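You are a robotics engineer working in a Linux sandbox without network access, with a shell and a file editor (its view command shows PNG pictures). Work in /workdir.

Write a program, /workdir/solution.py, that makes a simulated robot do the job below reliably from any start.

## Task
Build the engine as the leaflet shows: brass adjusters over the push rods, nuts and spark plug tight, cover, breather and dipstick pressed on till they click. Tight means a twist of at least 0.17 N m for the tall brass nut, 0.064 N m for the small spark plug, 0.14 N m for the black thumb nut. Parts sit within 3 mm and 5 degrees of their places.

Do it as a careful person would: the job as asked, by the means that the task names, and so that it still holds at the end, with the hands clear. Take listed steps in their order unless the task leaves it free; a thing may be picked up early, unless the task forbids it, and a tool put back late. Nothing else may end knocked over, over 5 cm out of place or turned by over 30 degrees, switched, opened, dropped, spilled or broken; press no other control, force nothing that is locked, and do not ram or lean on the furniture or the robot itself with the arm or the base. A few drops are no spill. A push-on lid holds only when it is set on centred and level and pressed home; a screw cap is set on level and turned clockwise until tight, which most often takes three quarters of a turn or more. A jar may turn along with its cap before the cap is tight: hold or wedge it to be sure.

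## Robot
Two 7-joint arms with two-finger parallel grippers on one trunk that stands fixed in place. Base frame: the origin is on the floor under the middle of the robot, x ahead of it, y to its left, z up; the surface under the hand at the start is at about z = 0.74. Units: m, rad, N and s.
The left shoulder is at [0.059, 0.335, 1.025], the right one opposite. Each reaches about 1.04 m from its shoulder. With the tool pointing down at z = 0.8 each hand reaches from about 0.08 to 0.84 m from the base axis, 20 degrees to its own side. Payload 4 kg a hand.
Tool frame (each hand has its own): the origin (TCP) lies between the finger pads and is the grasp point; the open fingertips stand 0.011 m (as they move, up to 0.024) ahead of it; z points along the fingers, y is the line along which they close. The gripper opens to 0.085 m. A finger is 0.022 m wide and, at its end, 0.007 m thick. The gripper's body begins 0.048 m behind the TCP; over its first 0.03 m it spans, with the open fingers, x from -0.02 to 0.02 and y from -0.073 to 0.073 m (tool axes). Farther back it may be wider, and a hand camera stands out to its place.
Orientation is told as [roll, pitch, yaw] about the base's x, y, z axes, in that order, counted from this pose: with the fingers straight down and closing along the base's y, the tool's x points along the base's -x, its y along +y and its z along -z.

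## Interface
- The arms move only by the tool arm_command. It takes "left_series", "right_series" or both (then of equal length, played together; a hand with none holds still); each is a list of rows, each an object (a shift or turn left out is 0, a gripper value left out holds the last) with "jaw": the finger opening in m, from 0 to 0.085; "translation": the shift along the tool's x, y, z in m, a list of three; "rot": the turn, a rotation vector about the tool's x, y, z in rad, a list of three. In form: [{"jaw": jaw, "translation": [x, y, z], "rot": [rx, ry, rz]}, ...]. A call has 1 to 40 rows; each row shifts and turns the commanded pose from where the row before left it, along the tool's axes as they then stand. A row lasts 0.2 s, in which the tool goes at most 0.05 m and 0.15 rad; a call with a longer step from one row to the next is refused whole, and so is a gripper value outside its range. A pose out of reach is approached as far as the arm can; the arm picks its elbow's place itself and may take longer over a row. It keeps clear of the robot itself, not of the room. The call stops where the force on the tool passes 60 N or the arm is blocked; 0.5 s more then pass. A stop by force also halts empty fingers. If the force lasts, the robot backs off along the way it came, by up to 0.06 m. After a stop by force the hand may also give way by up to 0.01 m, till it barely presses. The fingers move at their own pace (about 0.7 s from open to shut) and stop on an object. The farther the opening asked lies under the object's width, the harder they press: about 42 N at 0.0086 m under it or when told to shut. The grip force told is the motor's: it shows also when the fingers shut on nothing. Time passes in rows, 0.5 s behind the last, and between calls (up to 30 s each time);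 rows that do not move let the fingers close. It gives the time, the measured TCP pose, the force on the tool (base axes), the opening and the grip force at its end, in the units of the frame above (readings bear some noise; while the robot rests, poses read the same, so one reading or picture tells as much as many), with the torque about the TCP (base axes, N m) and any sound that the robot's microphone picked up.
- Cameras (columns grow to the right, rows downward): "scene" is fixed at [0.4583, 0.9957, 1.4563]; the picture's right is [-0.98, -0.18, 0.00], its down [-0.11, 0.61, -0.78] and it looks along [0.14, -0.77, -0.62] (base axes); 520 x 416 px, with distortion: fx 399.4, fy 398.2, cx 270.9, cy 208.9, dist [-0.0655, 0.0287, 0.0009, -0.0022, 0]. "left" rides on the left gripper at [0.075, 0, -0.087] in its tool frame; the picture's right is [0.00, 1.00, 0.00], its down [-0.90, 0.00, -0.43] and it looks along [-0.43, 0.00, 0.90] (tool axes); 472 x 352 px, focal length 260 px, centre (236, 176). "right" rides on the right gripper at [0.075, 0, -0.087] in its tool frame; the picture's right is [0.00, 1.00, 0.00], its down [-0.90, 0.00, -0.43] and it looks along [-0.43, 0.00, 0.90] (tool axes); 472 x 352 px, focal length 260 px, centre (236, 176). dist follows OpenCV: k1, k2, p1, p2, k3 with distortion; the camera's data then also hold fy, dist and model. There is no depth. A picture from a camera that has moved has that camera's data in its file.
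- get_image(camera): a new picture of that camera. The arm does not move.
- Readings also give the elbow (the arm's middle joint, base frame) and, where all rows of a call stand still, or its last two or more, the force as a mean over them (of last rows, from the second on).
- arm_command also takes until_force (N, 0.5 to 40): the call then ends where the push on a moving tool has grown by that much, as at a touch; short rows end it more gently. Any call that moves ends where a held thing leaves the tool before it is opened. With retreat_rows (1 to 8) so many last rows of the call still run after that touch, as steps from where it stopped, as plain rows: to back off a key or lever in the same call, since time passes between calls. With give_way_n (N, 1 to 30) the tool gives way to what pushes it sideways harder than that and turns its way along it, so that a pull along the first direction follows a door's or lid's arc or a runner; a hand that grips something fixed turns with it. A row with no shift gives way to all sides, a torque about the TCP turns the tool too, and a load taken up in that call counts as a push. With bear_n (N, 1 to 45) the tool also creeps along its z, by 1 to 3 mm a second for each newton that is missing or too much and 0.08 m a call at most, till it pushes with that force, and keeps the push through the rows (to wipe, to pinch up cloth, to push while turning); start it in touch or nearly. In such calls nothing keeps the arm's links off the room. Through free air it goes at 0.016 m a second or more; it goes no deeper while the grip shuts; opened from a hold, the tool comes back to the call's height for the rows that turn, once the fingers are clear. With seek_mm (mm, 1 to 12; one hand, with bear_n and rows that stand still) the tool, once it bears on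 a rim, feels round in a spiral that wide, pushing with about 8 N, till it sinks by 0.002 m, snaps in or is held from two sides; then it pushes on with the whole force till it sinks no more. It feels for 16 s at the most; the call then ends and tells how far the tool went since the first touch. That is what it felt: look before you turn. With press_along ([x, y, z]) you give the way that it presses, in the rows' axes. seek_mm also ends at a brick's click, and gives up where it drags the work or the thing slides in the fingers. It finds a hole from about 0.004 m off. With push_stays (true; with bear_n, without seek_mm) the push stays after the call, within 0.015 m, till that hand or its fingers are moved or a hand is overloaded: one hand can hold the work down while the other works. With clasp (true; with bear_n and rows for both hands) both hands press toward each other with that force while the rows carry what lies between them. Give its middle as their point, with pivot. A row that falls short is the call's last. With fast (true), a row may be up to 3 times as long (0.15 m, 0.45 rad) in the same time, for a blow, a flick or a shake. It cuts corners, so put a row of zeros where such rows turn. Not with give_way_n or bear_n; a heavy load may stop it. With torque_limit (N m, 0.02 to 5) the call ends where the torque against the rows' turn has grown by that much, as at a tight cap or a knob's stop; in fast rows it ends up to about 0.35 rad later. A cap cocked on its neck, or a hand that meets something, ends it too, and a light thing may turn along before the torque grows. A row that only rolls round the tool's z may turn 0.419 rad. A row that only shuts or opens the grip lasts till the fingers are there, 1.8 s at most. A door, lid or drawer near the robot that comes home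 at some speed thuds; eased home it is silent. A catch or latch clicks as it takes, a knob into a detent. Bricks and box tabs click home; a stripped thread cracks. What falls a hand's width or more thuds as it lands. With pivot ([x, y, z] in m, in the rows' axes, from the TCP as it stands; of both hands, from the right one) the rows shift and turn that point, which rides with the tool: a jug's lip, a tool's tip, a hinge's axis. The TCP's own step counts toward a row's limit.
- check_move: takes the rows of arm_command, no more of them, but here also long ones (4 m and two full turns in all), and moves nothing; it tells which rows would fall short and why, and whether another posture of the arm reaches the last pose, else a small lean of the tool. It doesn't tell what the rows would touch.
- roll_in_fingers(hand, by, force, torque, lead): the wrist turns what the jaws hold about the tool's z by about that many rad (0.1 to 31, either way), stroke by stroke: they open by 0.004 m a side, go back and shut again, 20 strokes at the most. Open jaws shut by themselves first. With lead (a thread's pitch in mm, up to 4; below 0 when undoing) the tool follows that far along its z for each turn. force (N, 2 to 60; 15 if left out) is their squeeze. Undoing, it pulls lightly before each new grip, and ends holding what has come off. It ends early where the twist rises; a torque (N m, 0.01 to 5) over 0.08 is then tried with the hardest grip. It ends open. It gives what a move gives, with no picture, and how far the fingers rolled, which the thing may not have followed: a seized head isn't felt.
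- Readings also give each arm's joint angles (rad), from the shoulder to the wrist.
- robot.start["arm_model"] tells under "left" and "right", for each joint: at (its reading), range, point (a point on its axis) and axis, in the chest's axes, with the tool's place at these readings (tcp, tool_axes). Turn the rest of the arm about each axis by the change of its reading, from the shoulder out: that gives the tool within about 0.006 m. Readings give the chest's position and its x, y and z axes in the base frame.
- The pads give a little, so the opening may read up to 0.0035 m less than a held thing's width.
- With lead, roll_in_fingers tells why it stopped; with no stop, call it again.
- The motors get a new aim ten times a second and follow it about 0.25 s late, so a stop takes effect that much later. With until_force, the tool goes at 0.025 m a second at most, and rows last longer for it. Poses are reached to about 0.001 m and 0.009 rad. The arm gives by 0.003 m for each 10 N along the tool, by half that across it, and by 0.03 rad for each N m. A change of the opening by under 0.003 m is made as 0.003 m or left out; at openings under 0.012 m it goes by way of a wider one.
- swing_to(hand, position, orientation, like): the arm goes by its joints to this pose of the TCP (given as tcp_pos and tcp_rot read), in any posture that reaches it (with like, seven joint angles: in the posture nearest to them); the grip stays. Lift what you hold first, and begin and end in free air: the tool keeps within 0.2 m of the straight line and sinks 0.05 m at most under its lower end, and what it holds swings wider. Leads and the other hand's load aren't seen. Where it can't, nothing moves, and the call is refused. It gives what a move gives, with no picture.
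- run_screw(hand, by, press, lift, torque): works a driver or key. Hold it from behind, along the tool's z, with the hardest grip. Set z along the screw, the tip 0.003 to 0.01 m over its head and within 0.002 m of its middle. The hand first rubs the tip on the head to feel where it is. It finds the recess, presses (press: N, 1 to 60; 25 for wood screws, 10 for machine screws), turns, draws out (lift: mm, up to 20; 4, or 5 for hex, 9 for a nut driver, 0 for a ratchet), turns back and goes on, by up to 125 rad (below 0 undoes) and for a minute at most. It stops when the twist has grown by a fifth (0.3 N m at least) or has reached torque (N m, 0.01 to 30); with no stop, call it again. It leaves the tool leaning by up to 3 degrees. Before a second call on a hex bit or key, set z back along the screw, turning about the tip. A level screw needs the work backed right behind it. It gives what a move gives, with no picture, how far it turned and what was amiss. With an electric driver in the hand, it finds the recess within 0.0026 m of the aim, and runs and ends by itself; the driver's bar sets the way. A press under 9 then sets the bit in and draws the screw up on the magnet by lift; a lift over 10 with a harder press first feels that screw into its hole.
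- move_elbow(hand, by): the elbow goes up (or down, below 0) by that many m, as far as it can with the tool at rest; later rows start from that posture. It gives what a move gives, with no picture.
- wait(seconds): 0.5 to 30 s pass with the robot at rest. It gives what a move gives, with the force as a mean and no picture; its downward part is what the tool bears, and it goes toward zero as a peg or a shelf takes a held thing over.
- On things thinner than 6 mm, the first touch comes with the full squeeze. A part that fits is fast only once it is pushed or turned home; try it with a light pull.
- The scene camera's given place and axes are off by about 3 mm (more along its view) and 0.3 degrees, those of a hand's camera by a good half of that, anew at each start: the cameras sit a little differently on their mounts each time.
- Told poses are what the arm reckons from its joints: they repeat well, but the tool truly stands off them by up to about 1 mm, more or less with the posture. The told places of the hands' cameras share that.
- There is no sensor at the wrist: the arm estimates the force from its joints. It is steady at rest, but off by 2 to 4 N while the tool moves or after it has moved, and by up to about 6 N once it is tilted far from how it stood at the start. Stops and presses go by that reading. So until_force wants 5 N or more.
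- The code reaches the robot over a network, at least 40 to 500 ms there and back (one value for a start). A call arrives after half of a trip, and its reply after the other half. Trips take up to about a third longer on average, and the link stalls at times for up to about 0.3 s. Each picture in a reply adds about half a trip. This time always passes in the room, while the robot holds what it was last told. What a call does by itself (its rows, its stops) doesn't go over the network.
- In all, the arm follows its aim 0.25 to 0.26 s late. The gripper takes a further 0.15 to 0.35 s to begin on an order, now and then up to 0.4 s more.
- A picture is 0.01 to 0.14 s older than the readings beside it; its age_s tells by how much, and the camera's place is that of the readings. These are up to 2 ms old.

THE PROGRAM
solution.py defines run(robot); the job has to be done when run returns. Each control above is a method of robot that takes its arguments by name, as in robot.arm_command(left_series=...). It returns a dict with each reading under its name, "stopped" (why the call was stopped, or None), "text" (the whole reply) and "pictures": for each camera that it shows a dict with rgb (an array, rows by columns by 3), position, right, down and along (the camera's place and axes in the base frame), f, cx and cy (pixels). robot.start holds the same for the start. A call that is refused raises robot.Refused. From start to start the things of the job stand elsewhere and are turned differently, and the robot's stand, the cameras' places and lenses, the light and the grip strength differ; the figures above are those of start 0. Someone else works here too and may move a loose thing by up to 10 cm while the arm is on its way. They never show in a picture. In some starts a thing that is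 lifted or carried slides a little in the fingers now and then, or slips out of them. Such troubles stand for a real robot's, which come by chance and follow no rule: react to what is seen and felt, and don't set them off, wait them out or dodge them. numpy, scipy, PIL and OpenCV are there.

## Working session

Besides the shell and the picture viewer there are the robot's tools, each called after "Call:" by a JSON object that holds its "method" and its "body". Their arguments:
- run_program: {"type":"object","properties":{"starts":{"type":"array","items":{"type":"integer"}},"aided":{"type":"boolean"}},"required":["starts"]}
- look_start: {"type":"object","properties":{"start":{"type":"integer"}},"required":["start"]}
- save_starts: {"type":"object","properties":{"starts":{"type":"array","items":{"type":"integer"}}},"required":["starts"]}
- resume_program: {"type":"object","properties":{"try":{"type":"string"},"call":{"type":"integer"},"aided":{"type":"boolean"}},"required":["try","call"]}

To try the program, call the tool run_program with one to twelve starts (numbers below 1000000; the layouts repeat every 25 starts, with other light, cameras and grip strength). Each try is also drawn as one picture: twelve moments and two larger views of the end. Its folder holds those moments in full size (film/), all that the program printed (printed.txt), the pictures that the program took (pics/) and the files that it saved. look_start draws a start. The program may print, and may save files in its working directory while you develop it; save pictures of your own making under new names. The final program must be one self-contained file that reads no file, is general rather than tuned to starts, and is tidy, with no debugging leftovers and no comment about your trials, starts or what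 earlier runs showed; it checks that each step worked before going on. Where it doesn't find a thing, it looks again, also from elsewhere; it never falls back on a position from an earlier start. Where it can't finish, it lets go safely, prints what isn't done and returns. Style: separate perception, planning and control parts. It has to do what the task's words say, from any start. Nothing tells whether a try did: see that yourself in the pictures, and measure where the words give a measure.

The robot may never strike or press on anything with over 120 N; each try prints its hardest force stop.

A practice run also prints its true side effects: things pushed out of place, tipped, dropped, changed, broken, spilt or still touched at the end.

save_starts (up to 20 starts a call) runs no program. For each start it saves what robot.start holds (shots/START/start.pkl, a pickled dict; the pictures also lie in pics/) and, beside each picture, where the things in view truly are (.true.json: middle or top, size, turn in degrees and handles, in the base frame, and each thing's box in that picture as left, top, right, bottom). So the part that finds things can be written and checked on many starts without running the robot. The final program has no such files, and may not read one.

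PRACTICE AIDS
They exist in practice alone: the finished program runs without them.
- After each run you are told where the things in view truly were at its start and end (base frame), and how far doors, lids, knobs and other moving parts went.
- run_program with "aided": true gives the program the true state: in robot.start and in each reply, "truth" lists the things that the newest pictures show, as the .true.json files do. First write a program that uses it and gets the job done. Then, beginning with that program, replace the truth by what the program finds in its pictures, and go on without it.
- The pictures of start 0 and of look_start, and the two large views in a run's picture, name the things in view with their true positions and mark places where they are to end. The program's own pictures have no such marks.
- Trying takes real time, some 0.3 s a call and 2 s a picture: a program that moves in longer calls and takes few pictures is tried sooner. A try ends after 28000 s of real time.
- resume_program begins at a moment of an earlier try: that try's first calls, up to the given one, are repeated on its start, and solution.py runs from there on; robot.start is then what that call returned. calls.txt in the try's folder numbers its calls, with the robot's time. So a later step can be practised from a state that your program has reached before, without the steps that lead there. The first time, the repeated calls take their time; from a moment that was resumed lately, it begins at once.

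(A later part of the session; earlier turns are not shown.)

```bash
cd /workdir; cat src/50_kinematics.py src/55_planning.py
```

```text
# =============================================================================
# Planning: what the arms can reach.
# =============================================================================

class Kinematics:
    """One arm as shoulder, elbow and wrist, with the elbow free to swivel about their line."""

    LIMITS = np.array([3.05, 2.19, 3.05, 2.53, 3.05, 2.04, 3.05])
    UPPER_ARM, FOREARM, HAND = 0.4208, 0.3143, 0.309

    def __init__(self, start, side):
        chest = np.array(start["chest position"])
        points = np.array(start["arm_model"][side]["point"]) + chest
        self.shoulder = np.array([points[0, 0], points[0, 1], points[1, 2]])
        self.outward = 1 if side == "left" else -1
        self.handy = np.array([0.48, 0.2 * self.outward, TABLE])
        self.parking = tool_pose((0.42, 0.68 * self.outward, 1.0), 150 * DEG * self.outward)
        self.signs = np.array([-1, 1, 1, 1, 1, 1, 1] if side == "left" else [1, 1, -1, 1, -1, 1, -1])

    def solve(self, tools, swivel=0.3):
        """The joint angles and the reach to spare for each of the tool poses."""
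        tools = np.asarray(tools).reshape(-1, 4, 4)
        to_wrist = tools[:, :3, 3] - self.HAND * tools[:, :3, 2] - self.shoulder
        span, along = np.linalg.norm(to_wrist, axis=1), unit(to_wrist)
        upward = unit(UP - along * along[:, 2:])
        sideways = self.outward * np.cross(upward, along)
        spare = self.UPPER_ARM + self.FOREARM - span
        span = np.clip(span, 0.15, self.UPPER_ARM + self.FOREARM - 0.001)
        foot = (self.UPPER_ARM ** 2 - self.FOREARM ** 2 + span ** 2) / (2 * span)
        height = np.sqrt(self.UPPER_ARM ** 2 - foot ** 2)
        out = math.cos(swivel) * upward + math.sin(swivel) * sideways
        upper = along * foot[:, None] + out * height[:, None]
        fore = unit(along * span[:, None] - upper)
        hinge = unit(np.cross(upper, fore))
        hand = np.stack([np.cross(hinge, fore), hinge, fore], 1) @ tools[:, :3, :3]
        level = unit(np.cross(UP, upper))
        angles = np.stack([
            np.arctan2(upper[:, 1], upper[:, 0]),
            np.arccos(np.clip(unit(upper)[:, 2], -1, 1)),
            np.arctan2(np.sum(np.cross(level, hinge) * unit(upper), 1), np.sum(level * hinge, 1)),
            np.arccos(np.clip(np.sum(unit(upper) * fore, 1), -1, 1)),
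            np.arctan2(hand[:, 1, 2], hand[:, 0, 2]),
            np.arccos(np.clip(hand[:, 2, 2], -1, 1)),
            np.arctan2(-hand[:, 2, 1], hand[:, 2, 0])], 1)
        return angles * self.signs, spare

    def ease(self, tools, roll_matters=True):
        """From 1 (comfortable) down to 0 (at the arm's limits) and below, for each tool pose."""
        angles, spare = self.solve(tools)
        room = self.LIMITS - np.abs(angles)
        lean = angles[:, 1] * np.cos(angles[:, 2])  # at 0 the shoulder may turn over
        terms = [spare / 0.05, (lean - 0.1) / 0.2, (room[:, 3] - 0.1) / 0.3, (room[:, 4] - 0.7) / 0.6,
                 (room[:, 5] - 0.05) / 0.2, (angles[:, 5] - 0.3) / 0.3]
        if roll_matters:
            terms.append((room[:, 6] - 0.2) / 0.5)
        return np.minimum(np.min(terms, 0), 1.0)

    def way(self, start, roll, targets, step):
        """Poses straight from target to target, rolling the way that keeps the last joint,
        now at roll, off its stops."""
        poses = [start]
        for target in targets:
            options = []
            for turns in (0, 1, -1):
                leg = glide(poses[-1], target, step, extra_turns=turns)
                rolls = np.unwrap(self.solve([poses[-1]] + leg)[0][:, 6])
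                rolls += roll - rolls[0]
                options.append((max(np.abs(rolls[1:]).max(), self.LIMITS[6] - 0.1), len(leg), leg, rolls[-1]))
            _, _, leg, roll = min(options, key=lambda option: option[:2])
            poses += leg
        return poses[1:]


# --- Room for the gripper ---

@lru_cache(maxsize=None)
def gripper_points(opening_mm):
    """Points over the pads, and over the rest of the gripper; its back is left out."""
    def spread(solids, spacing):
        samples = [solid.face_samples(spacing * MM) for solid in solids]
        return np.vstack([points[normals[:, 2] > -0.5] for points, normals in samples])
    pads = [solid for solid in fingers(opening_mm).solids if solid.corners[:, 2].max() > 0]
    links = [solid for solid in fingers(opening_mm).solids if solid not in pads]
    return spread(pads, 3), np.vstack([spread(links, 7), spread(HAND_BODY, 12)])


def whole_gripper(opening):
    return np.vstack(gripper_points(round(opening / MM)))


class Room:
    """Grades the room that the gripper has between things: 0 none, 1 tight, 2 fair, 3 ample."""

    PLAYS = np.array([0, 5, 9, 14]) * MM
    COSTS = np.array([math.inf, 2.5, 0.7, 0])

    def __init__(self, things):
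        self.tight, self.fair, self.ample = (HeightMap(things, margin * MM) for margin in (1, 4, 8))

    def _points(self, width):
        """The gripper as it is just before it closes on this width, but reaching as deep as after."""
        opening = width + self.PLAYS[1]
        return [points + UP * (fingertip(width) - fingertip(opening))
                for points in gripper_points(round(opening / MM))]

    def grades(self, tools, width):
        pads, rest = self._points(width)
        grades = np.zeros(len(tools), int)
        for grade, (for_pads, for_rest, headroom) in enumerate(
                ((self.tight, self.fair, 3), (self.fair, self.ample, 3), (self.ample, self.ample, 12))):
            for heights, points, least in ((for_pads, pads, 0.4), (for_rest, rest, headroom)):
                left = np.flatnonzero(grades == grade)
                grades[left[heights.clearance(tools[left], points) < least * MM]] -= 10
            grades[grades == grade] += 1
        return grades % 10

    def headroom(self, tool, width):
        """How far the gripper can go down from this pose."""
        pads, rest = self._points(width)
        return min(self.tight.clearance(tool, pads)[0], self.fair.clearance(tool, rest)[0] - 2 * MM)


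# --- Which hand takes a part how, and where to ---

APPROACH, SHORT_APPROACH = 0.07, 0.035  # the straight way down to a part, and back up


@dataclass
class Grip:
    """A part's pose, the same turned by its symmetry to suit a hold, and the opening to come and go with."""
    resting: np.ndarray
    place: np.ndarray
    opening: float


@dataclass
class Leg:
    """One carry of a thing, to its seat if final, or else to a spot on the mat."""
    thing: Thing
    hand: "Hand"
    hold: Hold
    take: Grip
    leave: Grip
    final: bool
    cost: float


class Grips:
    """The best grip on a part at each of some poses, for each hand and each of the holds."""

    def __init__(self, part, holds, places, room, hands, tilt_cost=0.5):
        self.holds, self.hold_costs = holds, np.array([hold.cost for hold in holds])
        turns = np.array([turn(z=2 * math.pi * k / part.symmetry) for k in range(part.symmetry)])
        self.places = np.array(places)[:, None] @ turns
        tools = self.places[:, :, None] @ np.array([hold.tool for hold in self.holds])
        usable = (np.abs(tools[..., 2, 1]) < 0.1) & (tools[..., 2, 2] < 0.05)
        costs = np.full((len(hands), *usable.shape), math.inf)
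        for hand, table in zip(hands, costs):
            table[usable] = hand_costs(hand, tools[usable]) + tilt_cost * tilt_costs(tools[usable])
        widths = np.broadcast_to([hold.width for hold in self.holds], usable.shape)
        self.grades = np.zeros(usable.shape, int)
        for width in {hold.width for hold in self.holds}:
            chosen = np.isfinite(costs).any(0) & (widths == width)
            self.grades[chosen] = room.grades(tools[chosen], width)
        costs = np.moveaxis(costs + Room.COSTS[self.grades], 0, 2)
        self.turns, self.costs = costs.argmin(1), costs.min(1)

    def grip(self, place, hand, hold):
        best = self.turns[place, hand, hold]
        play = min(Room.PLAYS[self.grades[place, best, hold]], self.holds[hold].play)
        return Grip(self.places[place, 0], self.places[place, best], self.holds[hold].width + play)


def tilt_costs(tools):
    """Steep fingers are better, and so is a steep view."""
    fingers_tilt = np.arccos(np.clip(-tools[:, 2, 2], -1, 1))
    camera_tilt = np.arccos(np.clip(-tools[:, 2, :3] @ CAMERA_MOUNT[:3, 2], -1, 1))
    return (fingers_tilt / (40 * DEG)) ** 2 + (camera_tilt / (60 * DEG)) ** 2


def hand_costs(hand, tools, approach=APPROACH):
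    """What it costs the hand to come down to each pose: strain, turning, and earlier failures there."""
    ease = np.minimum(hand.kinematics.ease(tools), hand.kinematics.ease(raised(tools, approach)))
    costs = np.where(ease > 0.05, 3 * (1 - ease) ** 2, math.inf) + 0.1 * angles_to(tools, hand.aim)
    for failed in hand.failures:
        near = np.linalg.norm(tools[:, :3, 3] - failed[:3, 3], axis=1) < 0.03
        costs += 2 * (near & (angles_to(tools, failed) < 0.4))
    return costs


def angles_to(frames, other):
    return np.arccos(np.clip((np.sum(frames[:, :3, :3] * other[:3, :3], (1, 2)) - 1) / 2, -1, 1))


def free_spots(things, count=3):
    """Clear places on the mat, apart from each other, that both arms can get to."""
    handy = np.array([0.44, 0.0, TABLE])
    spots = handy + grid((0.12, 0.34), 0.02)
    room = np.min([thing.distance(spots + UP * 5 * MM) for thing in things], 0)
    worth = np.minimum(room, 0.09) - 0.1 * np.linalg.norm(spots - handy, axis=1)
    chosen = []
    for _ in range(count):
        chosen.append(spots[worth.argmax()])
        worth[np.linalg.norm(spots - chosen[-1], axis=1) < 0.12] = -1
    return chosen


def rough_holds(thing):
    """Holds across the thing as it lies, from any side, good enough for shifting it."""
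    points, found = apply(thing.pose, thing.shape.skin) - thing.middle, []
    for yaw in np.arange(24) * 15:
        along, across = (points @ turn(z=yaw * DEG)[:3, :2]).T
        low, high = np.percentile(across[np.abs(along) < 12 * MM], (0, 100))
        width = 3 * math.ceil((high - low) / (3 * MM))
        centre = apply(turn(z=yaw * DEG), [0, (low + high) / 2, 0]) + thing.middle
        for pitch, lift in itertools.product(either_way(0, 15, 30, 45), (1.5, 7.5)):
            depth = (-points[:, 2].min() / MM - lift - 11 * abs(math.sin(pitch * DEG))) / math.cos(pitch * DEG)
            if depth > -2 and width < 78:
                hold, = holds(centre / MM, width, ((0, min(depth, 10)),), (yaw,), (pitch,))
                found.append(Hold(inverse(thing.pose) @ hold.tool, hold.width, hold.play, 0.1 * lift, rough=True))
    return found


class Router:
    """Plans how a part gets to its seat: in one carry, or with new grips at spots on the mat."""

    REGRIP = 2.5

    def __init__(self, bench, hands):
        self.bench, self.hands = bench, hands

    def leg(self, thing, goal):
        """The first leg of the cheapest way for the thing to the goal, or None."""
        part, things = thing.shape, self.bench.things(without=thing)
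        room = Room([other for other in things if part not in GASKETS or other.shape is not GASKET_REST])
        taking = Grips(part, HOLDS[part], [thing.pose], room, self.hands)
        if np.isinf(taking.costs.min()):
            return None
        seating = Grips(part, HOLDS[part], [goal], room, self.hands, tilt_cost=1.0)
        direct = self._cheapest(thing, taking, seating, final=True)
        if part in GASKETS or direct and direct.cost < taking.costs.min() + seating.costs.min() + self.REGRIP:
            return direct
        resting = Grips(part, HOLDS[part], self._places(part, part.steady_rests, things), room, self.hands)
        onward = seating.costs[0]
        for _ in range(3):
            remaining = (resting.costs + resting.hold_costs + onward).min((1, 2)) + self.REGRIP
            onward = np.minimum(onward, (resting.costs + remaining[:, None, None]).min(0))
        indirect = self._cheapest(thing, taking, resting, remaining[:, None, None])
        return min(filter(None, (direct, indirect)), key=lambda leg: leg.cost, default=None)

    def leg_aside(self, thing):
        """A leg that takes the thing, lying as it does, to a clear spot, or None."""
        part, room = thing.shape, Room(self.bench.things(without=thing))
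        rest = min(part.rests, key=lambda rest: np.linalg.norm(rest[2, :3] - thing.pose[2, :3]))
        places = self._places(part, [rest], self.bench.things())
        for choice in filter(None, (HOLDS[part], rough_holds(thing))) if part not in GASKETS else ():
            leg = self._cheapest(thing, Grips(part, choice, [thing.pose], room, self.hands),
                                 Grips(part, choice, places, room, self.hands))
            if leg:
                return leg
        return None

    def obstacles(self, thing):
        """The loose things that keep the gripper from its best grip on the thing, the worst first."""
        grips = Grips(thing.shape, HOLDS[thing.shape], [thing.pose], Room(self.bench.fixed), self.hands)
        _, hand, hold = np.unravel_index((grips.costs + grips.hold_costs).argmin(), grips.costs.shape)
        grip = grips.grip(0, hand, hold)
        gripper = apply(grip.place @ grips.holds[hold].tool, whole_gripper(grip.opening))
        gaps = {other: other.distance(gripper).min() for other in self.bench.loose if other is not thing}
        return sorted((other for other in gaps if gaps[other] < 0.015), key=gaps.get)

    @staticmethod
    def _places(part, rests, things):
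        return [shift(*spot) @ turn(z=yaw) @ rest for spot in free_spots(things) for rest in rests
                for yaw in np.arange(12 if part.can_turn(rest) else 1) * math.pi / 6]

    def _cheapest(self, thing, taking, leaving, remaining=0.0, final=False):
        costs = taking.costs + taking.hold_costs + leaving.costs + remaining
        place, hand, hold = np.unravel_index(costs.argmin(), costs.shape)
        if np.isinf(costs.min()):
            return None
        return Leg(thing, self.hands[hand], taking.holds[hold], taking.grip(0, hand, hold),
                   leaving.grip(place, hand, hold), final, costs.min())


def upright_tools(point):
    """Poses with the fingers straight down at this point, all round."""
    return np.array([tool_pose(point, yaw) for yaw in np.arange(24) * math.pi / 12])


def screwing_grip(thing, seat, room, hands):
    """A hand, a pose and an opening for turning the thing, with room all round down to its seat."""
    options = []
    for hold in filter(lambda hold: np.allclose(hold.tool[:2, 2:], 0), HOLDS[thing.shape]):
        tools = upright_tools(thing.pose[:3, 3] + hold.tool[:3, 3])
        lowest = raised(tools, seat[2, 3] - thing.pose[2, 3] - 1.5 * MM)
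        crowding = 5 * np.mean(room.grades(lowest, hold.width + 7 * MM) == 0)
        for hand in hands:
            costs = hand_costs(hand, tools, SHORT_APPROACH) + 0.5 * np.abs(hand.kinematics.solve(tools)[0][:, 6])
            options.append((costs.min() + hold.cost + 4 * crowding, hand, tools[costs.argmin()], hold.width + 10 * MM))
    return best_option(options, f"turn the {thing.shape.name}")


def pressing_pose(thing, room, hands):
    """A hand and a pose with its closed fingertips on the middle of the thing's top."""
    top = thing.pose[:3, 3] + UP * thing.shape.hull[:, 2].max()
    tools = upright_tools(top + UP * fingertip(0))
    crowding = Room.COSTS[room.grades(raised(tools, -5 * MM), 0)]
    costs = [hand_costs(hand, tools, SHORT_APPROACH) + crowding for hand in hands]
    return best_option([(cost.min(), hand, tools[cost.argmin()]) for hand, cost in zip(hands, costs)],
                       f"press on the {thing.shape.name}")


def best_option(options, purpose):
    cost, *choice = min(options, key=lambda option: option[0])
    if np.isinf(cost):
        raise Trouble(f"no hand has room to {purpose}")
    return choice


# --- Where to look from, and how to get there ---

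TRAVEL_FLOOR, TRAVEL_MARGIN = TABLE + 0.06, 0.015


def viewpoint(hands, things, screens, target, distance, yaw, slant):
    """A hand and a pose, clear of the things, that show the target past the screens: from about
    this far, with about this yaw of the tool and this angle of the view from the vertical."""
    wishes = np.array(list(itertools.product(np.arange(-12, 12) * 15 * DEG, np.array([-30, -15, 0, 15, 30, 45]) * DEG,
                                             (1, 1.25, 1.5))))
    tools = []
    for turned, slanted, stretch in wishes:
        facing = tool_pose((0, 0, 0), yaw + turned, 25 * DEG - slanted)
        tools.append(shift(*target - apply(facing @ CAMERA_MOUNT, [0, 0, distance * stretch])) @ facing)
    tools = np.array(tools)
    costs = 0.6 * np.abs(wishes[:, 0]) + 3 * np.abs(wishes[:, 1] - slant) + 3 * (wishes[:, 2] - 1)
    heights = HeightMap(things, TRAVEL_MARGIN)
    costs[heights.clearance(tools, whole_gripper(FULLY_OPEN)[::3]) < TRAVEL_MARGIN] = math.inf
    eyes = (tools @ CAMERA_MOUNT)[:, :3, 3]
    hidden = np.zeros(len(eyes), bool)
    for screen in filter(lambda screen: screen.distance(target) > MM, screens):
        hidden |= screen.hides(eyes, target)
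    costs += 5 * hidden
    totals = [costs + hand_costs(hand, tools, approach=0) for hand in hands]
    return best_option([(total.min(), hand, tools[total.argmin()]) for hand, total in zip(hands, totals)], "look")


def taut(heights):
    """The lowest line over the heights that nowhere sags."""
    corners = []
    for k, height in enumerate(heights):
        while len(corners) > 1 and np.interp(corners[-1], (corners[-2], k),
                                             (heights[corners[-2]], height)) >= heights[corners[-1]]:
            corners.pop()
        corners.append(k)
    return np.interp(np.arange(len(heights)), corners, heights[corners])


def way_over(hand, goal, things, points):
    """Poses that take these points of the tool's frame to the goal: up, over the things, and down."""
    heights = HeightMap(things, TRAVEL_MARGIN, TRAVEL_FLOOR)
    direct = hand.kinematics.way(hand.aim, hand.joints[6], [goal], 0.03)
    halfway = direct[len(direct) // 2]
    detours = [pose(frame[:3, 3] + share * (hand.kinematics.handy - frame[:3, 3]) * [1, 1, 0], frame[:3, :3])
               for share in (0.4, 1) for frame in (halfway, hand.aim, goal)]
    ways = []
    for targets in [[goal]] + [[detour, goal] for detour in detours]:
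        poses = np.array([hand.aim] + hand.kinematics.way(hand.aim, hand.joints[6], targets, 0.03))
        lifts = ndimage.maximum_filter1d(np.maximum(TRAVEL_MARGIN - heights.clearance(poses, points), 0), 3)
        poses[:, 2, 3] = taut(poses[:, 2, 3] + lifts)
        ways.append((hand.kinematics.ease(poses, roll_matters=False).min(), poses))
        if ways[-1][0] > 0:
            break
    poses = max(ways, key=lambda way: way[0])[1]
    corners = [hand.aim, poses[0], *poses, poses[-1], goal]
    return [step for start, end in zip(corners, corners[1:]) for step in glide(start, end)]


# --- Where to feel for a hole ---

class HoleHunt:
    """The chances of where a hole is, near the tool pose centre, as taps keep missing it."""

    CAPTURE, CHAMFER = 0.55 * MM, 1.4 * MM

    def __init__(self, centre):
        across = unit(centre[:3, 1] * [1, 1, 0])
        offsets = grid((4 * MM, 4 * MM), 0.1 * MM)
        self.spots = (centre[:3, 3] + offsets @ np.array([across, np.cross(UP, across), UP]))[:, :2]
        self.beside = (centre[:3, 3] + 3 * MM * across)[:2]
        spread = np.sum((offsets[:, :2] / (0.7 * MM, 0.9 * MM)) ** 2, 1)
        self.chances = (1 + spread / 4) ** -3

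    def miss(self, spot, depth):
        """A tap came to stand this deep under the rim; it sinks a little where the hole is near."""
        distances = np.linalg.norm(self.spots - spot, axis=1)
        if depth > -MM:
            self.chances *= 1 - 0.85 * np.exp(-(distances / self.CAPTURE) ** 4)
        if depth > self.CHAMFER / 2:
            self.chances *= 0.3 + np.exp(-(distances / (self.CAPTURE + self.CHAMFER)) ** 4)

    def next_try(self):
        side = round(math.sqrt(len(self.chances)))
        return self.spots[ndimage.gaussian_filter(self.chances.reshape(side, side), 5).argmax()]
```

```bash
cd /workdir; cat src/70_control.py src/80_job.py
```

```text
# =============================================================================
# Control: one arm with its gripper and camera.
# =============================================================================

class Hand:
    """Moves one tool through poses of the base frame and keeps its latest readings."""

    ROWS_PER_CALL = 40
    SQUEEZE = 10 * MM
    TOUCH = 5  # N

    def __init__(self, robot, side):
        self.robot, self.side = robot, side
        self.kinematics, self.camera = Kinematics(robot.start, side), Camera()
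        self.load = None  # the thing in the fingers, posed in the tool's frame
        self.failures, self.sounds = [], []
        self.read(robot.start)
        self.aim = self.pose.copy()

    def read(self, reply):
        def reading(name):
            return np.array(reply[f"{self.side}_{name}"], float)
        facing = Rotation.from_euler("xyz", reading("tcp_rot")).as_matrix()
        self.pose = pose(reading("tcp_pos"), facing) @ FINGERS_DOWN
        self.opening = float(reading("grip_width"))
        self.joints = reading("joint angles")
        self.stopped = reply.get("stopped") or ""
        self.sounds.append(str(reply.get("heard", "")))

    @property
    def height(self):
        return self.pose[2, 3]

    def shot(self):
        return self.robot.get_image(camera=self.side)["pictures"][self.side]

    def picture(self):
        return self.camera.picture(self.shot(), self.opening)

    # --- Moves ---

    def send(self, poses, jaw=None, **options):
        """One call through these poses. True if it ran to its end and the tool followed."""
        steps = [inverse(before) @ after for before, after in zip([self.aim, *poses], poses)]
        rows = [{"translation": step[:3, 3].tolist(), "rot": rotation_vector(step).tolist()} for step in steps]
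        if jaw is not None:
            rows[0]["jaw"] = float(np.clip(jaw, 0, FULLY_OPEN))
        self.read(self.robot.arm_command(**{f"{self.side}_series": rows}, **options))
        distance, angle = gap(poses[-1], self.pose)
        followed = not self.stopped and distance < 3.5 * MM and angle < 0.05
        self.aim = self.pose.copy()
        if followed:  # the arm lands with some scatter, so its readings count only in part
            self.aim = glide(poses[-1], self.pose, distance / 1.5 + 1e-9, math.inf)[0]
        if self.load and ("left the tool" in self.stopped or self.opening < self.held_width - 4 * MM):
            raise Slipped(f"the {self.load.shape.name} slipped out")
        return followed

    def follow(self, poses, jaw=None):
        """Goes through free air along these poses and comes to rest at the last."""
        poses = np.array([*poses, poses[-1]])
        for batch in np.array_split(poses, math.ceil(len(poses) / self.ROWS_PER_CALL)):
            if not self.send(batch, jaw):
                distance, angle = gap(batch[-1], self.pose)
                if self.stopped or distance > 15 * MM or angle > 0.1:
                    self.failures.append(poses[-1])
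                    raise Trouble(f"the {self.side} arm fell short: {self.stopped or 'out of reach'}")
                self.send(glide(self.aim, batch[-1]) + [batch[-1]])
            jaw = None

    def move(self, target, step=0.015):
        self.follow(glide(self.aim, target, step))

    def rise(self, height=APPROACH):
        self.move(raised(self.aim, height), 0.012)

    def lower(self, target, step=1.25 * MM, force=TOUCH):
        """Goes down to the target, or until it touches something. True if it got there."""
        for _ in range(12):
            poses, before = glide(self.aim, target, step), self.height
            if self.send(poses[:self.ROWS_PER_CALL], until_force=force):
                if len(poses) <= self.ROWS_PER_CALL:
                    return True
            elif self.height > before - MM:  # a stop that a second push gets past was no touch
                break
        return False

    # --- Gripping ---

    def close_on(self, part, hold, tool):
        """Grips the part for which the tool should stand at this pose."""
        self.send([self.aim], jaw=0 if hold.rough else hold.width - self.SQUEEZE)
        if self.opening < 3 * MM or not hold.rough and abs(self.opening - hold.width) > 2 * MM:
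            raise Trouble(f"the fingers did not close on the {part.name} as they should")
        error = inverse(self.pose) @ tool
        slack = shift(error[0, 3], 0, error[2, 3]) @ turn(y=rotation_vector(error)[1])
        self.load, self.held_width = Thing(part, slack @ inverse(hold.tool)), self.opening

    def open(self, opening):
        self.load = None
        self.send([self.aim], jaw=opening)

    # --- Fitting by feel ---

    def ease_in(self, mouth, bottom, push):
        """Takes the load down from the pose where its way in begins to the height bottom,
        and by up to push beyond it. Where it comes down on a rim, it feels for the hole."""
        self.move(at_height(mouth, self.aim[2, 3]))
        self.lower(raised(mouth, 2 * MM), step=2.5 * MM)
        centre = mouth
        for _ in range(3):
            self.lower(at_height(centre, bottom - push))
            if self.height < bottom + 2.5 * MM:
                return
            rim, entry = self._feel_for_hole(centre)
            if abs(rim - centre[2, 3]) < 6 * MM:
                bottom += rim - centre[2, 3]
            centre = pose([*entry, -1], mouth[:3, :3])
        raise Trouble(f"the {self.load.shape.name} does not go down")

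    def _feel_for_hole(self, centre, taps=40):
        """Taps round the centre until the load sinks. Gives the rim's height and where it sank."""
        hunt, first = HoleHunt(centre), self.pose[:3, 3]
        self._tap(centre, hunt.beside, first[2])
        rim = max(self.height, first[2])
        hunt.miss(first[:2], rim - first[2])
        for _ in range(taps):
            self._tap(centre, hunt.next_try(), rim)
            if self.height < rim - 3 * MM:
                return rim, self.pose[:2, 3]
            hunt.miss(self.pose[:2, 3], rim - self.height)
        raise Trouble(f"the {self.load.shape.name} finds no way in")

    def _tap(self, facing, spot, rim):
        above = pose([*spot, rim + 2.5 * MM], facing[:3, :3])
        lifted_off = at_height(self.aim, above[2, 3])
        self.send(glide(self.aim, lifted_off) + glide(lifted_off, above) + [above])
        self.send(glide(self.aim, at_height(above, rim - 4.5 * MM), MM), until_force=self.TOUCH)

    # --- Fastening ---

    def screw(self, angle, torque):
        """Turns what is between the fingers clockwise. Gives how far, and whether it is tight."""
        reply = self.robot.roll_in_fingers(hand=self.side, by=angle, lead=THREAD_PITCH / MM, torque=torque)
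        self.read(reply)
        self.aim = self.pose.copy()
        return float(reply["fingers rolled"]), "rose to the torque" in reply["text"]

    def heard_click(self):
        return any(word in sound for sound in self.sounds for word in ("snap", "click"))

    def press(self):
        """Presses ever harder on what is under the fingertips until it clicks, and backs off."""
        for force in (15, 25, 35, 45):
            if not self.heard_click():
                self.send([self.aim] * 5, bear_n=force)
        top = raised(self.aim, 0.08)
        self.send(glide(self.aim, top, 0.015) + [top])
        self.aim = self.pose.copy()


# =============================================================================
# The job: looking, fetching, fitting and fastening, step by step.
# =============================================================================

class Fitter:
    """Builds the engine with both hands, one at a time."""

    SURVEY = {"right": ((0.44, -0.15), (0.44, -0.42), (0.72, -0.42), (0.72, -0.15)),
              "left": ((0.44, 0.3), (0.44, 0.52), (0.7, 0.52), (0.72, 0.3), (0.72, 0.08), (0.44, 0.08))}
    CLOSE, OVERVIEW = 0.19, 0.4
    CARRIES = 10  # at most, for one step

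    def __init__(self, robot):
        self.hands = [Hand(robot, "right"), Hand(robot, "left")]
        self.bench = Bench()
        self.router = Router(self.bench, self.hands)
        self.to_do = list(STEPS)

    def build(self):
        self.get_acquainted()
        while self.to_do:
            step = self.to_do[0]
            self.fasten(self.bring(step), step)
            self.to_do.pop(0)

    # --- Getting about ---

    def travel(self, hand, goal, jaw=None):
        """Takes the hand over the things to the goal, once the other is out of the way."""
        for other in self.hands:
            if other is not hand:
                self.park(other)
        self._fly(hand, goal, jaw)

    def park(self, hand):
        if gap(hand.aim, hand.kinematics.parking)[0] > 0.03:
            self._fly(hand, hand.kinematics.parking, None)

    def _fly(self, hand, goal, jaw):
        points = [whole_gripper(opening)[::2] for opening in (hand.opening, jaw) if opening is not None]
        if hand.load:
            points.append(apply(hand.load.pose, some_of(hand.load.shape.skin, 600)))
        hand.follow(way_over(hand, goal, self.bench.things(), np.vstack(points)), jaw)

    # --- Looking ---

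    def go_and_see(self, hands, target, distance, yaw, slant=0.0, of=None):
        """Brings one of the hands to where its camera shows the target, which may be part of a thing."""
        screens = self.bench.things(without=of)
        hand, tool = viewpoint(hands, self.bench.things(), screens, target, distance, yaw, slant)
        self.travel(hand, tool, FULLY_OPEN)
        return hand

    def survey(self):
        """Pictures of the whole bench."""
        pictures = []
        for hand in self.hands:
            shots, tools = [], []
            for x, y in self.SURVEY[hand.side]:
                self.go_and_see([hand], np.array([x, y, TABLE]), self.OVERVIEW, math.pi)
                shots.append(hand.shot())
                tools.append(hand.pose)
            hand.camera.calibrate(shots, tools)
            pictures += [hand.camera.picture(shot, FULLY_OPEN) for shot in shots]
        return pictures

    def get_acquainted(self):
        """Finds the things, and the engine's exact place."""
        for _ in range(2):
            if self.bench.missing():
                self.bench.search(self.survey())
        engine = self.bench.the(CRANKCASE)
        if not engine:
            raise Trouble("the crankcase is not to be seen")
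        deck = apply(engine.pose, [0, 0, 0.1])
        self.bench.refine(engine, [self.go_and_see(self.hands, deck, 0.24, yaw * DEG, 30 * DEG, of=engine).picture()
                                   for yaw in (90, 180, 270)])

    def look_for(self, part, near=None):
        """Looks for what is missing: round the place near, then everywhere if the part is wanted."""
        pictures = []
        for yaw, slant in ((180, 0), (90, 30), (270, 30)) if near is not None else ():
            if self.bench.missing():
                spot = np.array([*near[:2], TABLE])
                pictures.append(self.go_and_see(self.hands, spot, 0.3, yaw * DEG, slant * DEG).picture())
                self.take_stock(pictures, spot, (0.15, 0.15))
        if not self.loose(part):
            self.take_stock(self.survey() + pictures, Bench.MIDDLE, Bench.SPANS)

    def take_stock(self, pictures, around, spans):
        for thing in dict.fromkeys(thing for picture in pictures for thing in self.bench.in_view(picture)):
            self.bench.review(thing, View(pictures, self.bench.things(thing)).best_for(thing.shape, thing.pose).pictures)
        self.bench.search(pictures, around, spans)

    def loose(self, part):
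        return [thing for thing in self.bench.loose if thing.shape is part]

    def study(self, leg):
        """A close picture of the leg's thing and its neighbours, or None if any of them has moved."""
        thing, tool = leg.thing, leg.take.place @ leg.hold.tool
        distance = self.CLOSE + thing.shape.radius / 2
        picture = self.go_and_see([leg.hand], thing.middle, distance, heading(tool), 15 * DEG, of=thing).picture()
        others = [other for other in self.bench.in_view(picture, within=distance + 0.05) if other is not thing]
        present = [self.bench.review(thing, [picture], 10 * MM)]
        present += [self.bench.review(other, [picture]) for other in others]
        return picture if all(present) else None

    # --- Fetching ---

    def bring(self, step):
        """Gets a part onto its seat, or onto the start of its thread or catch."""
        goal = raised(self.bench.seat(step), step.travel)
        for _ in range(self.CARRIES):
            leg = self.choose(step.part, raised(goal, step.drop))
            try:
                leg = self.fetch(leg, raised(goal, step.drop))
                if not leg.final:
                    self.set_down(leg, leg.leave)
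                    continue
                self.insert(leg, step)
            except Trouble as trouble:
                print(f"{step.part.name}: {trouble}")
                if not self.recover(leg, goal):
                    continue
            if self.is_in_place(step, goal, leg.hand):
                self.bench.fixed.append(Thing(step.part, goal))
                return self.bench.fixed[-1]
            self.look_for(step.part, goal[:3, 3])
        raise Trouble(f"the {step.part.name} could not be brought to its seat")

    def choose(self, part, goal):
        """The best leg for any part of this kind, or else one that takes it or a neighbour into the open."""
        if not self.loose(part):
            self.look_for(part)
        legs = list(filter(None, (self.router.leg(thing, goal) for thing in self.loose(part))))
        if legs:
            return min(legs, key=lambda leg: leg.cost)
        for thing in self.loose(part):
            for other in (thing, *self.router.obstacles(thing)):
                leg = self.router.leg_aside(other)
                if leg:
                    return leg
        raise Trouble(f"no {part.name} is in sight and within reach")

    def fetch(self, leg, goal):
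        """Looks closely at the leg's thing, plans afresh and picks it up. Gives the new leg."""
        thing = leg.thing
        close_up = self.study(leg)
        if not close_up:
            raise Moved(f"something near the {thing.shape.name} has been moved")
        wanted = thing.shape is self.to_do[0].part
        leg = wanted and self.router.leg(thing, goal) or self.router.leg_aside(thing)
        if not leg:
            raise Trouble(f"there is no room to grip the {thing.shape.name}")
        self.pick_up(leg, close_up)
        return leg

    def pick_up(self, leg, close_up):
        hand, thing, planned = leg.hand, leg.thing, leg.thing.pose
        self.travel(hand, raised(leg.take.place @ leg.hold.tool, APPROACH), leg.take.opening)
        picture = hand.picture()
        if not self.bench.review(thing, [picture], 3 * MM) or gap(planned, thing.pose)[0] > 5 * MM:
            raise Moved(f"the {thing.shape.name} has been moved")
        self.bench.refine(thing, [picture, close_up])
        leg.take.place = thing.pose @ inverse(planned) @ leg.take.place
        tool = leg.take.place @ leg.hold.tool
        hand.move(raised(tool, APPROACH - 0.01))
        hand.lower(raised(tool, 8 * MM), step=4 * MM, force=8)
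        hand.lower(tool, step=2 * MM)
        try:
            if hand.height > tool[2, 3] + 2.5 * MM:
                raise Trouble(f"the fingers met something at the {thing.shape.name}")
            hand.close_on(thing.shape, leg.hold, tool)
        except Trouble:
            hand.failures.append(tool)
            hand.open(leg.take.opening)
            hand.rise()
            raise
        self.bench.loose.remove(thing)
        hand.picture()
        hand.rise()
        if not leg.hold.rough:
            self.check_load(hand)

    def check_load(self, hand):
        """Takes a picture and learns from it how the load now sits in the fingers."""
        picture = hand.picture()
        sighting = sight_load(picture, hand.load)
        if sighting.score < Bench.DOUBTFUL:
            raise Trouble(f"the {hand.load.shape.name} does not sit in the fingers as it should")
        hand.load.pose = sighting.pose
        return picture

    def set_down(self, leg, grip):
        hand, thing = leg.hand, leg.thing
        tool = grip.place @ inverse(hand.load.pose)
        self.travel(hand, raised(tool, 0.03))
        hand.lower(raised(tool, -3 * MM))
        hand.open(grip.opening)
        thing.pose = grip.resting
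        self.bench.loose.append(thing)
        hand.rise()

    def recover(self, leg, goal):
        """Gets back to empty hands and known things. True if the part may have fallen into place."""
        hand = leg.hand = next((hand for hand in self.hands if hand.load), leg.hand)
        near = leg.thing.middle
        if hand.load:
            try:
                hand.rise(0.02)
                self.set_down(leg, leg.take)
            except Slipped:
                near = (hand.pose @ hand.load.pose)[:3, 3]
                hand.open(hand.opening + 0.015)
                hand.rise(0.03)
                if np.linalg.norm((near - goal[:3, 3])[:2]) < 0.01:
                    return True
        self.look_for(leg.thing.shape, near)
        return False

    # --- Fitting ---

    def insert(self, leg, step):
        hand, part = leg.hand, step.part
        room = Room(self.bench.things())
        goal = raised(leg.leave.place, -step.drop)
        hover = raised(goal, max(step.way_in, -room.tight.clearance(goal, part.skin)[0]) + 12 * MM)
        self.travel(hand, hover @ inverse(hand.load.pose))
        for _ in range(3):
            picture = self.check_load(hand)
            distance, angle = gap(hand.pose @ hand.load.pose, hover)
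            if distance < 3 * MM and angle < 3 * DEG:
                break
            hand.move(hover @ inverse(hand.load.pose))
        drop = np.clip(MM - room.headroom(goal @ inverse(hand.load.pose), leg.hold.width), 0, step.drop)
        held = Thing(part, picture.gripper.pose @ hand.load.pose)
        tool = self.bench.drift(step.host, picture, [held]) @ goal @ inverse(hand.load.pose)
        hand.sounds.clear()
        hand.ease_in(raised(tool, step.way_in), tool[2, 3] + drop, push=0 if drop else 3 * MM)
        hand.picture()
        hand.open(leg.leave.opening)
        hand.rise()

    def is_in_place(self, step, goal, hand):
        """Whether pictures, from where the hand is and at need from elsewhere, show the part at the goal."""
        pictures = []
        for turned in (None, 120, -120):
            if turned:
                target = apply(goal, UP * step.part.hull[:, 2].max())
                self.go_and_see([hand], target, self.CLOSE, heading(hand.aim) + turned * DEG, 25 * DEG)
            picture = hand.picture()
            picture.stand_at(inverse(self.bench.drift(step.host, picture, [Thing(step.part, goal)])) @ picture.camera)
            pictures.append(picture)
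            sighting = self.bench.sight_at(step.part, goal, pictures)
            distance, angle = gap(sighting.pose, goal)
            if sighting.score > 0.5 and distance < 4.5 * MM and angle < 5 * DEG:
                return True
        return False

    # --- Fastening ---

    def fasten(self, thing, step):
        if step.torque:
            self.screw_on(thing, step)
        elif step.travel:
            self.press_on(thing, step)
        thing.pose = self.bench.seat(step)

    def come_over(self, hand, tool, opening, step):
        """Brings the hand over the pose, and gives that pose as a picture from there corrects it."""
        self.travel(hand, raised(tool, SHORT_APPROACH), opening)
        tool = shift(*apply(self.bench.drift(step.host, hand.picture()), tool[:3, 3]) - tool[:3, 3]) @ tool
        hand.move(raised(tool, SHORT_APPROACH - 5 * MM))
        return tool

    def screw_on(self, thing, step):
        room = Room(self.bench.things(without=thing))
        hand, tool, opening = screwing_grip(thing, self.bench.seat(step), room, self.hands)
        tool = self.come_over(hand, tool, opening, step)
        hand.lower(tool, step=2.5 * MM)
        thread = 2 * math.pi * step.travel / THREAD_PITCH
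        turned, tight = 0.0, False
        for _ in range(4):
            if not tight:
                angle, tight = hand.screw(15, step.torque)
                turned += angle
        tight = tight and hand.screw(2, step.torque)[1]
        hand.rise(SHORT_APPROACH)
        if not tight or turned < thread - 4 * math.pi:
            raise Trouble(f"the {thing.shape.name} did not go tight on its seat")

    def press_on(self, thing, step):
        if any(hand.heard_click() for hand in self.hands):
            return
        hand, tool = pressing_pose(thing, Room(self.bench.things(without=thing)), self.hands)
        tool = self.come_over(hand, tool, 0.0, step)
        hand.lower(raised(tool, -6 * MM))
        hand.press()
        if not hand.heard_click():
            raise Trouble(f"the {thing.shape.name} did not click")

    def withdraw(self):
        for hand in self.hands:
            self.park(hand)


def run(robot):
    fitter = Fitter(robot)
    try:
        fitter.build()
    except Trouble as trouble:
        print(f"Stopped: {trouble}. Not done: {', '.join(step.part.name for step in fitter.to_do)}.")
    fitter.withdraw()
```

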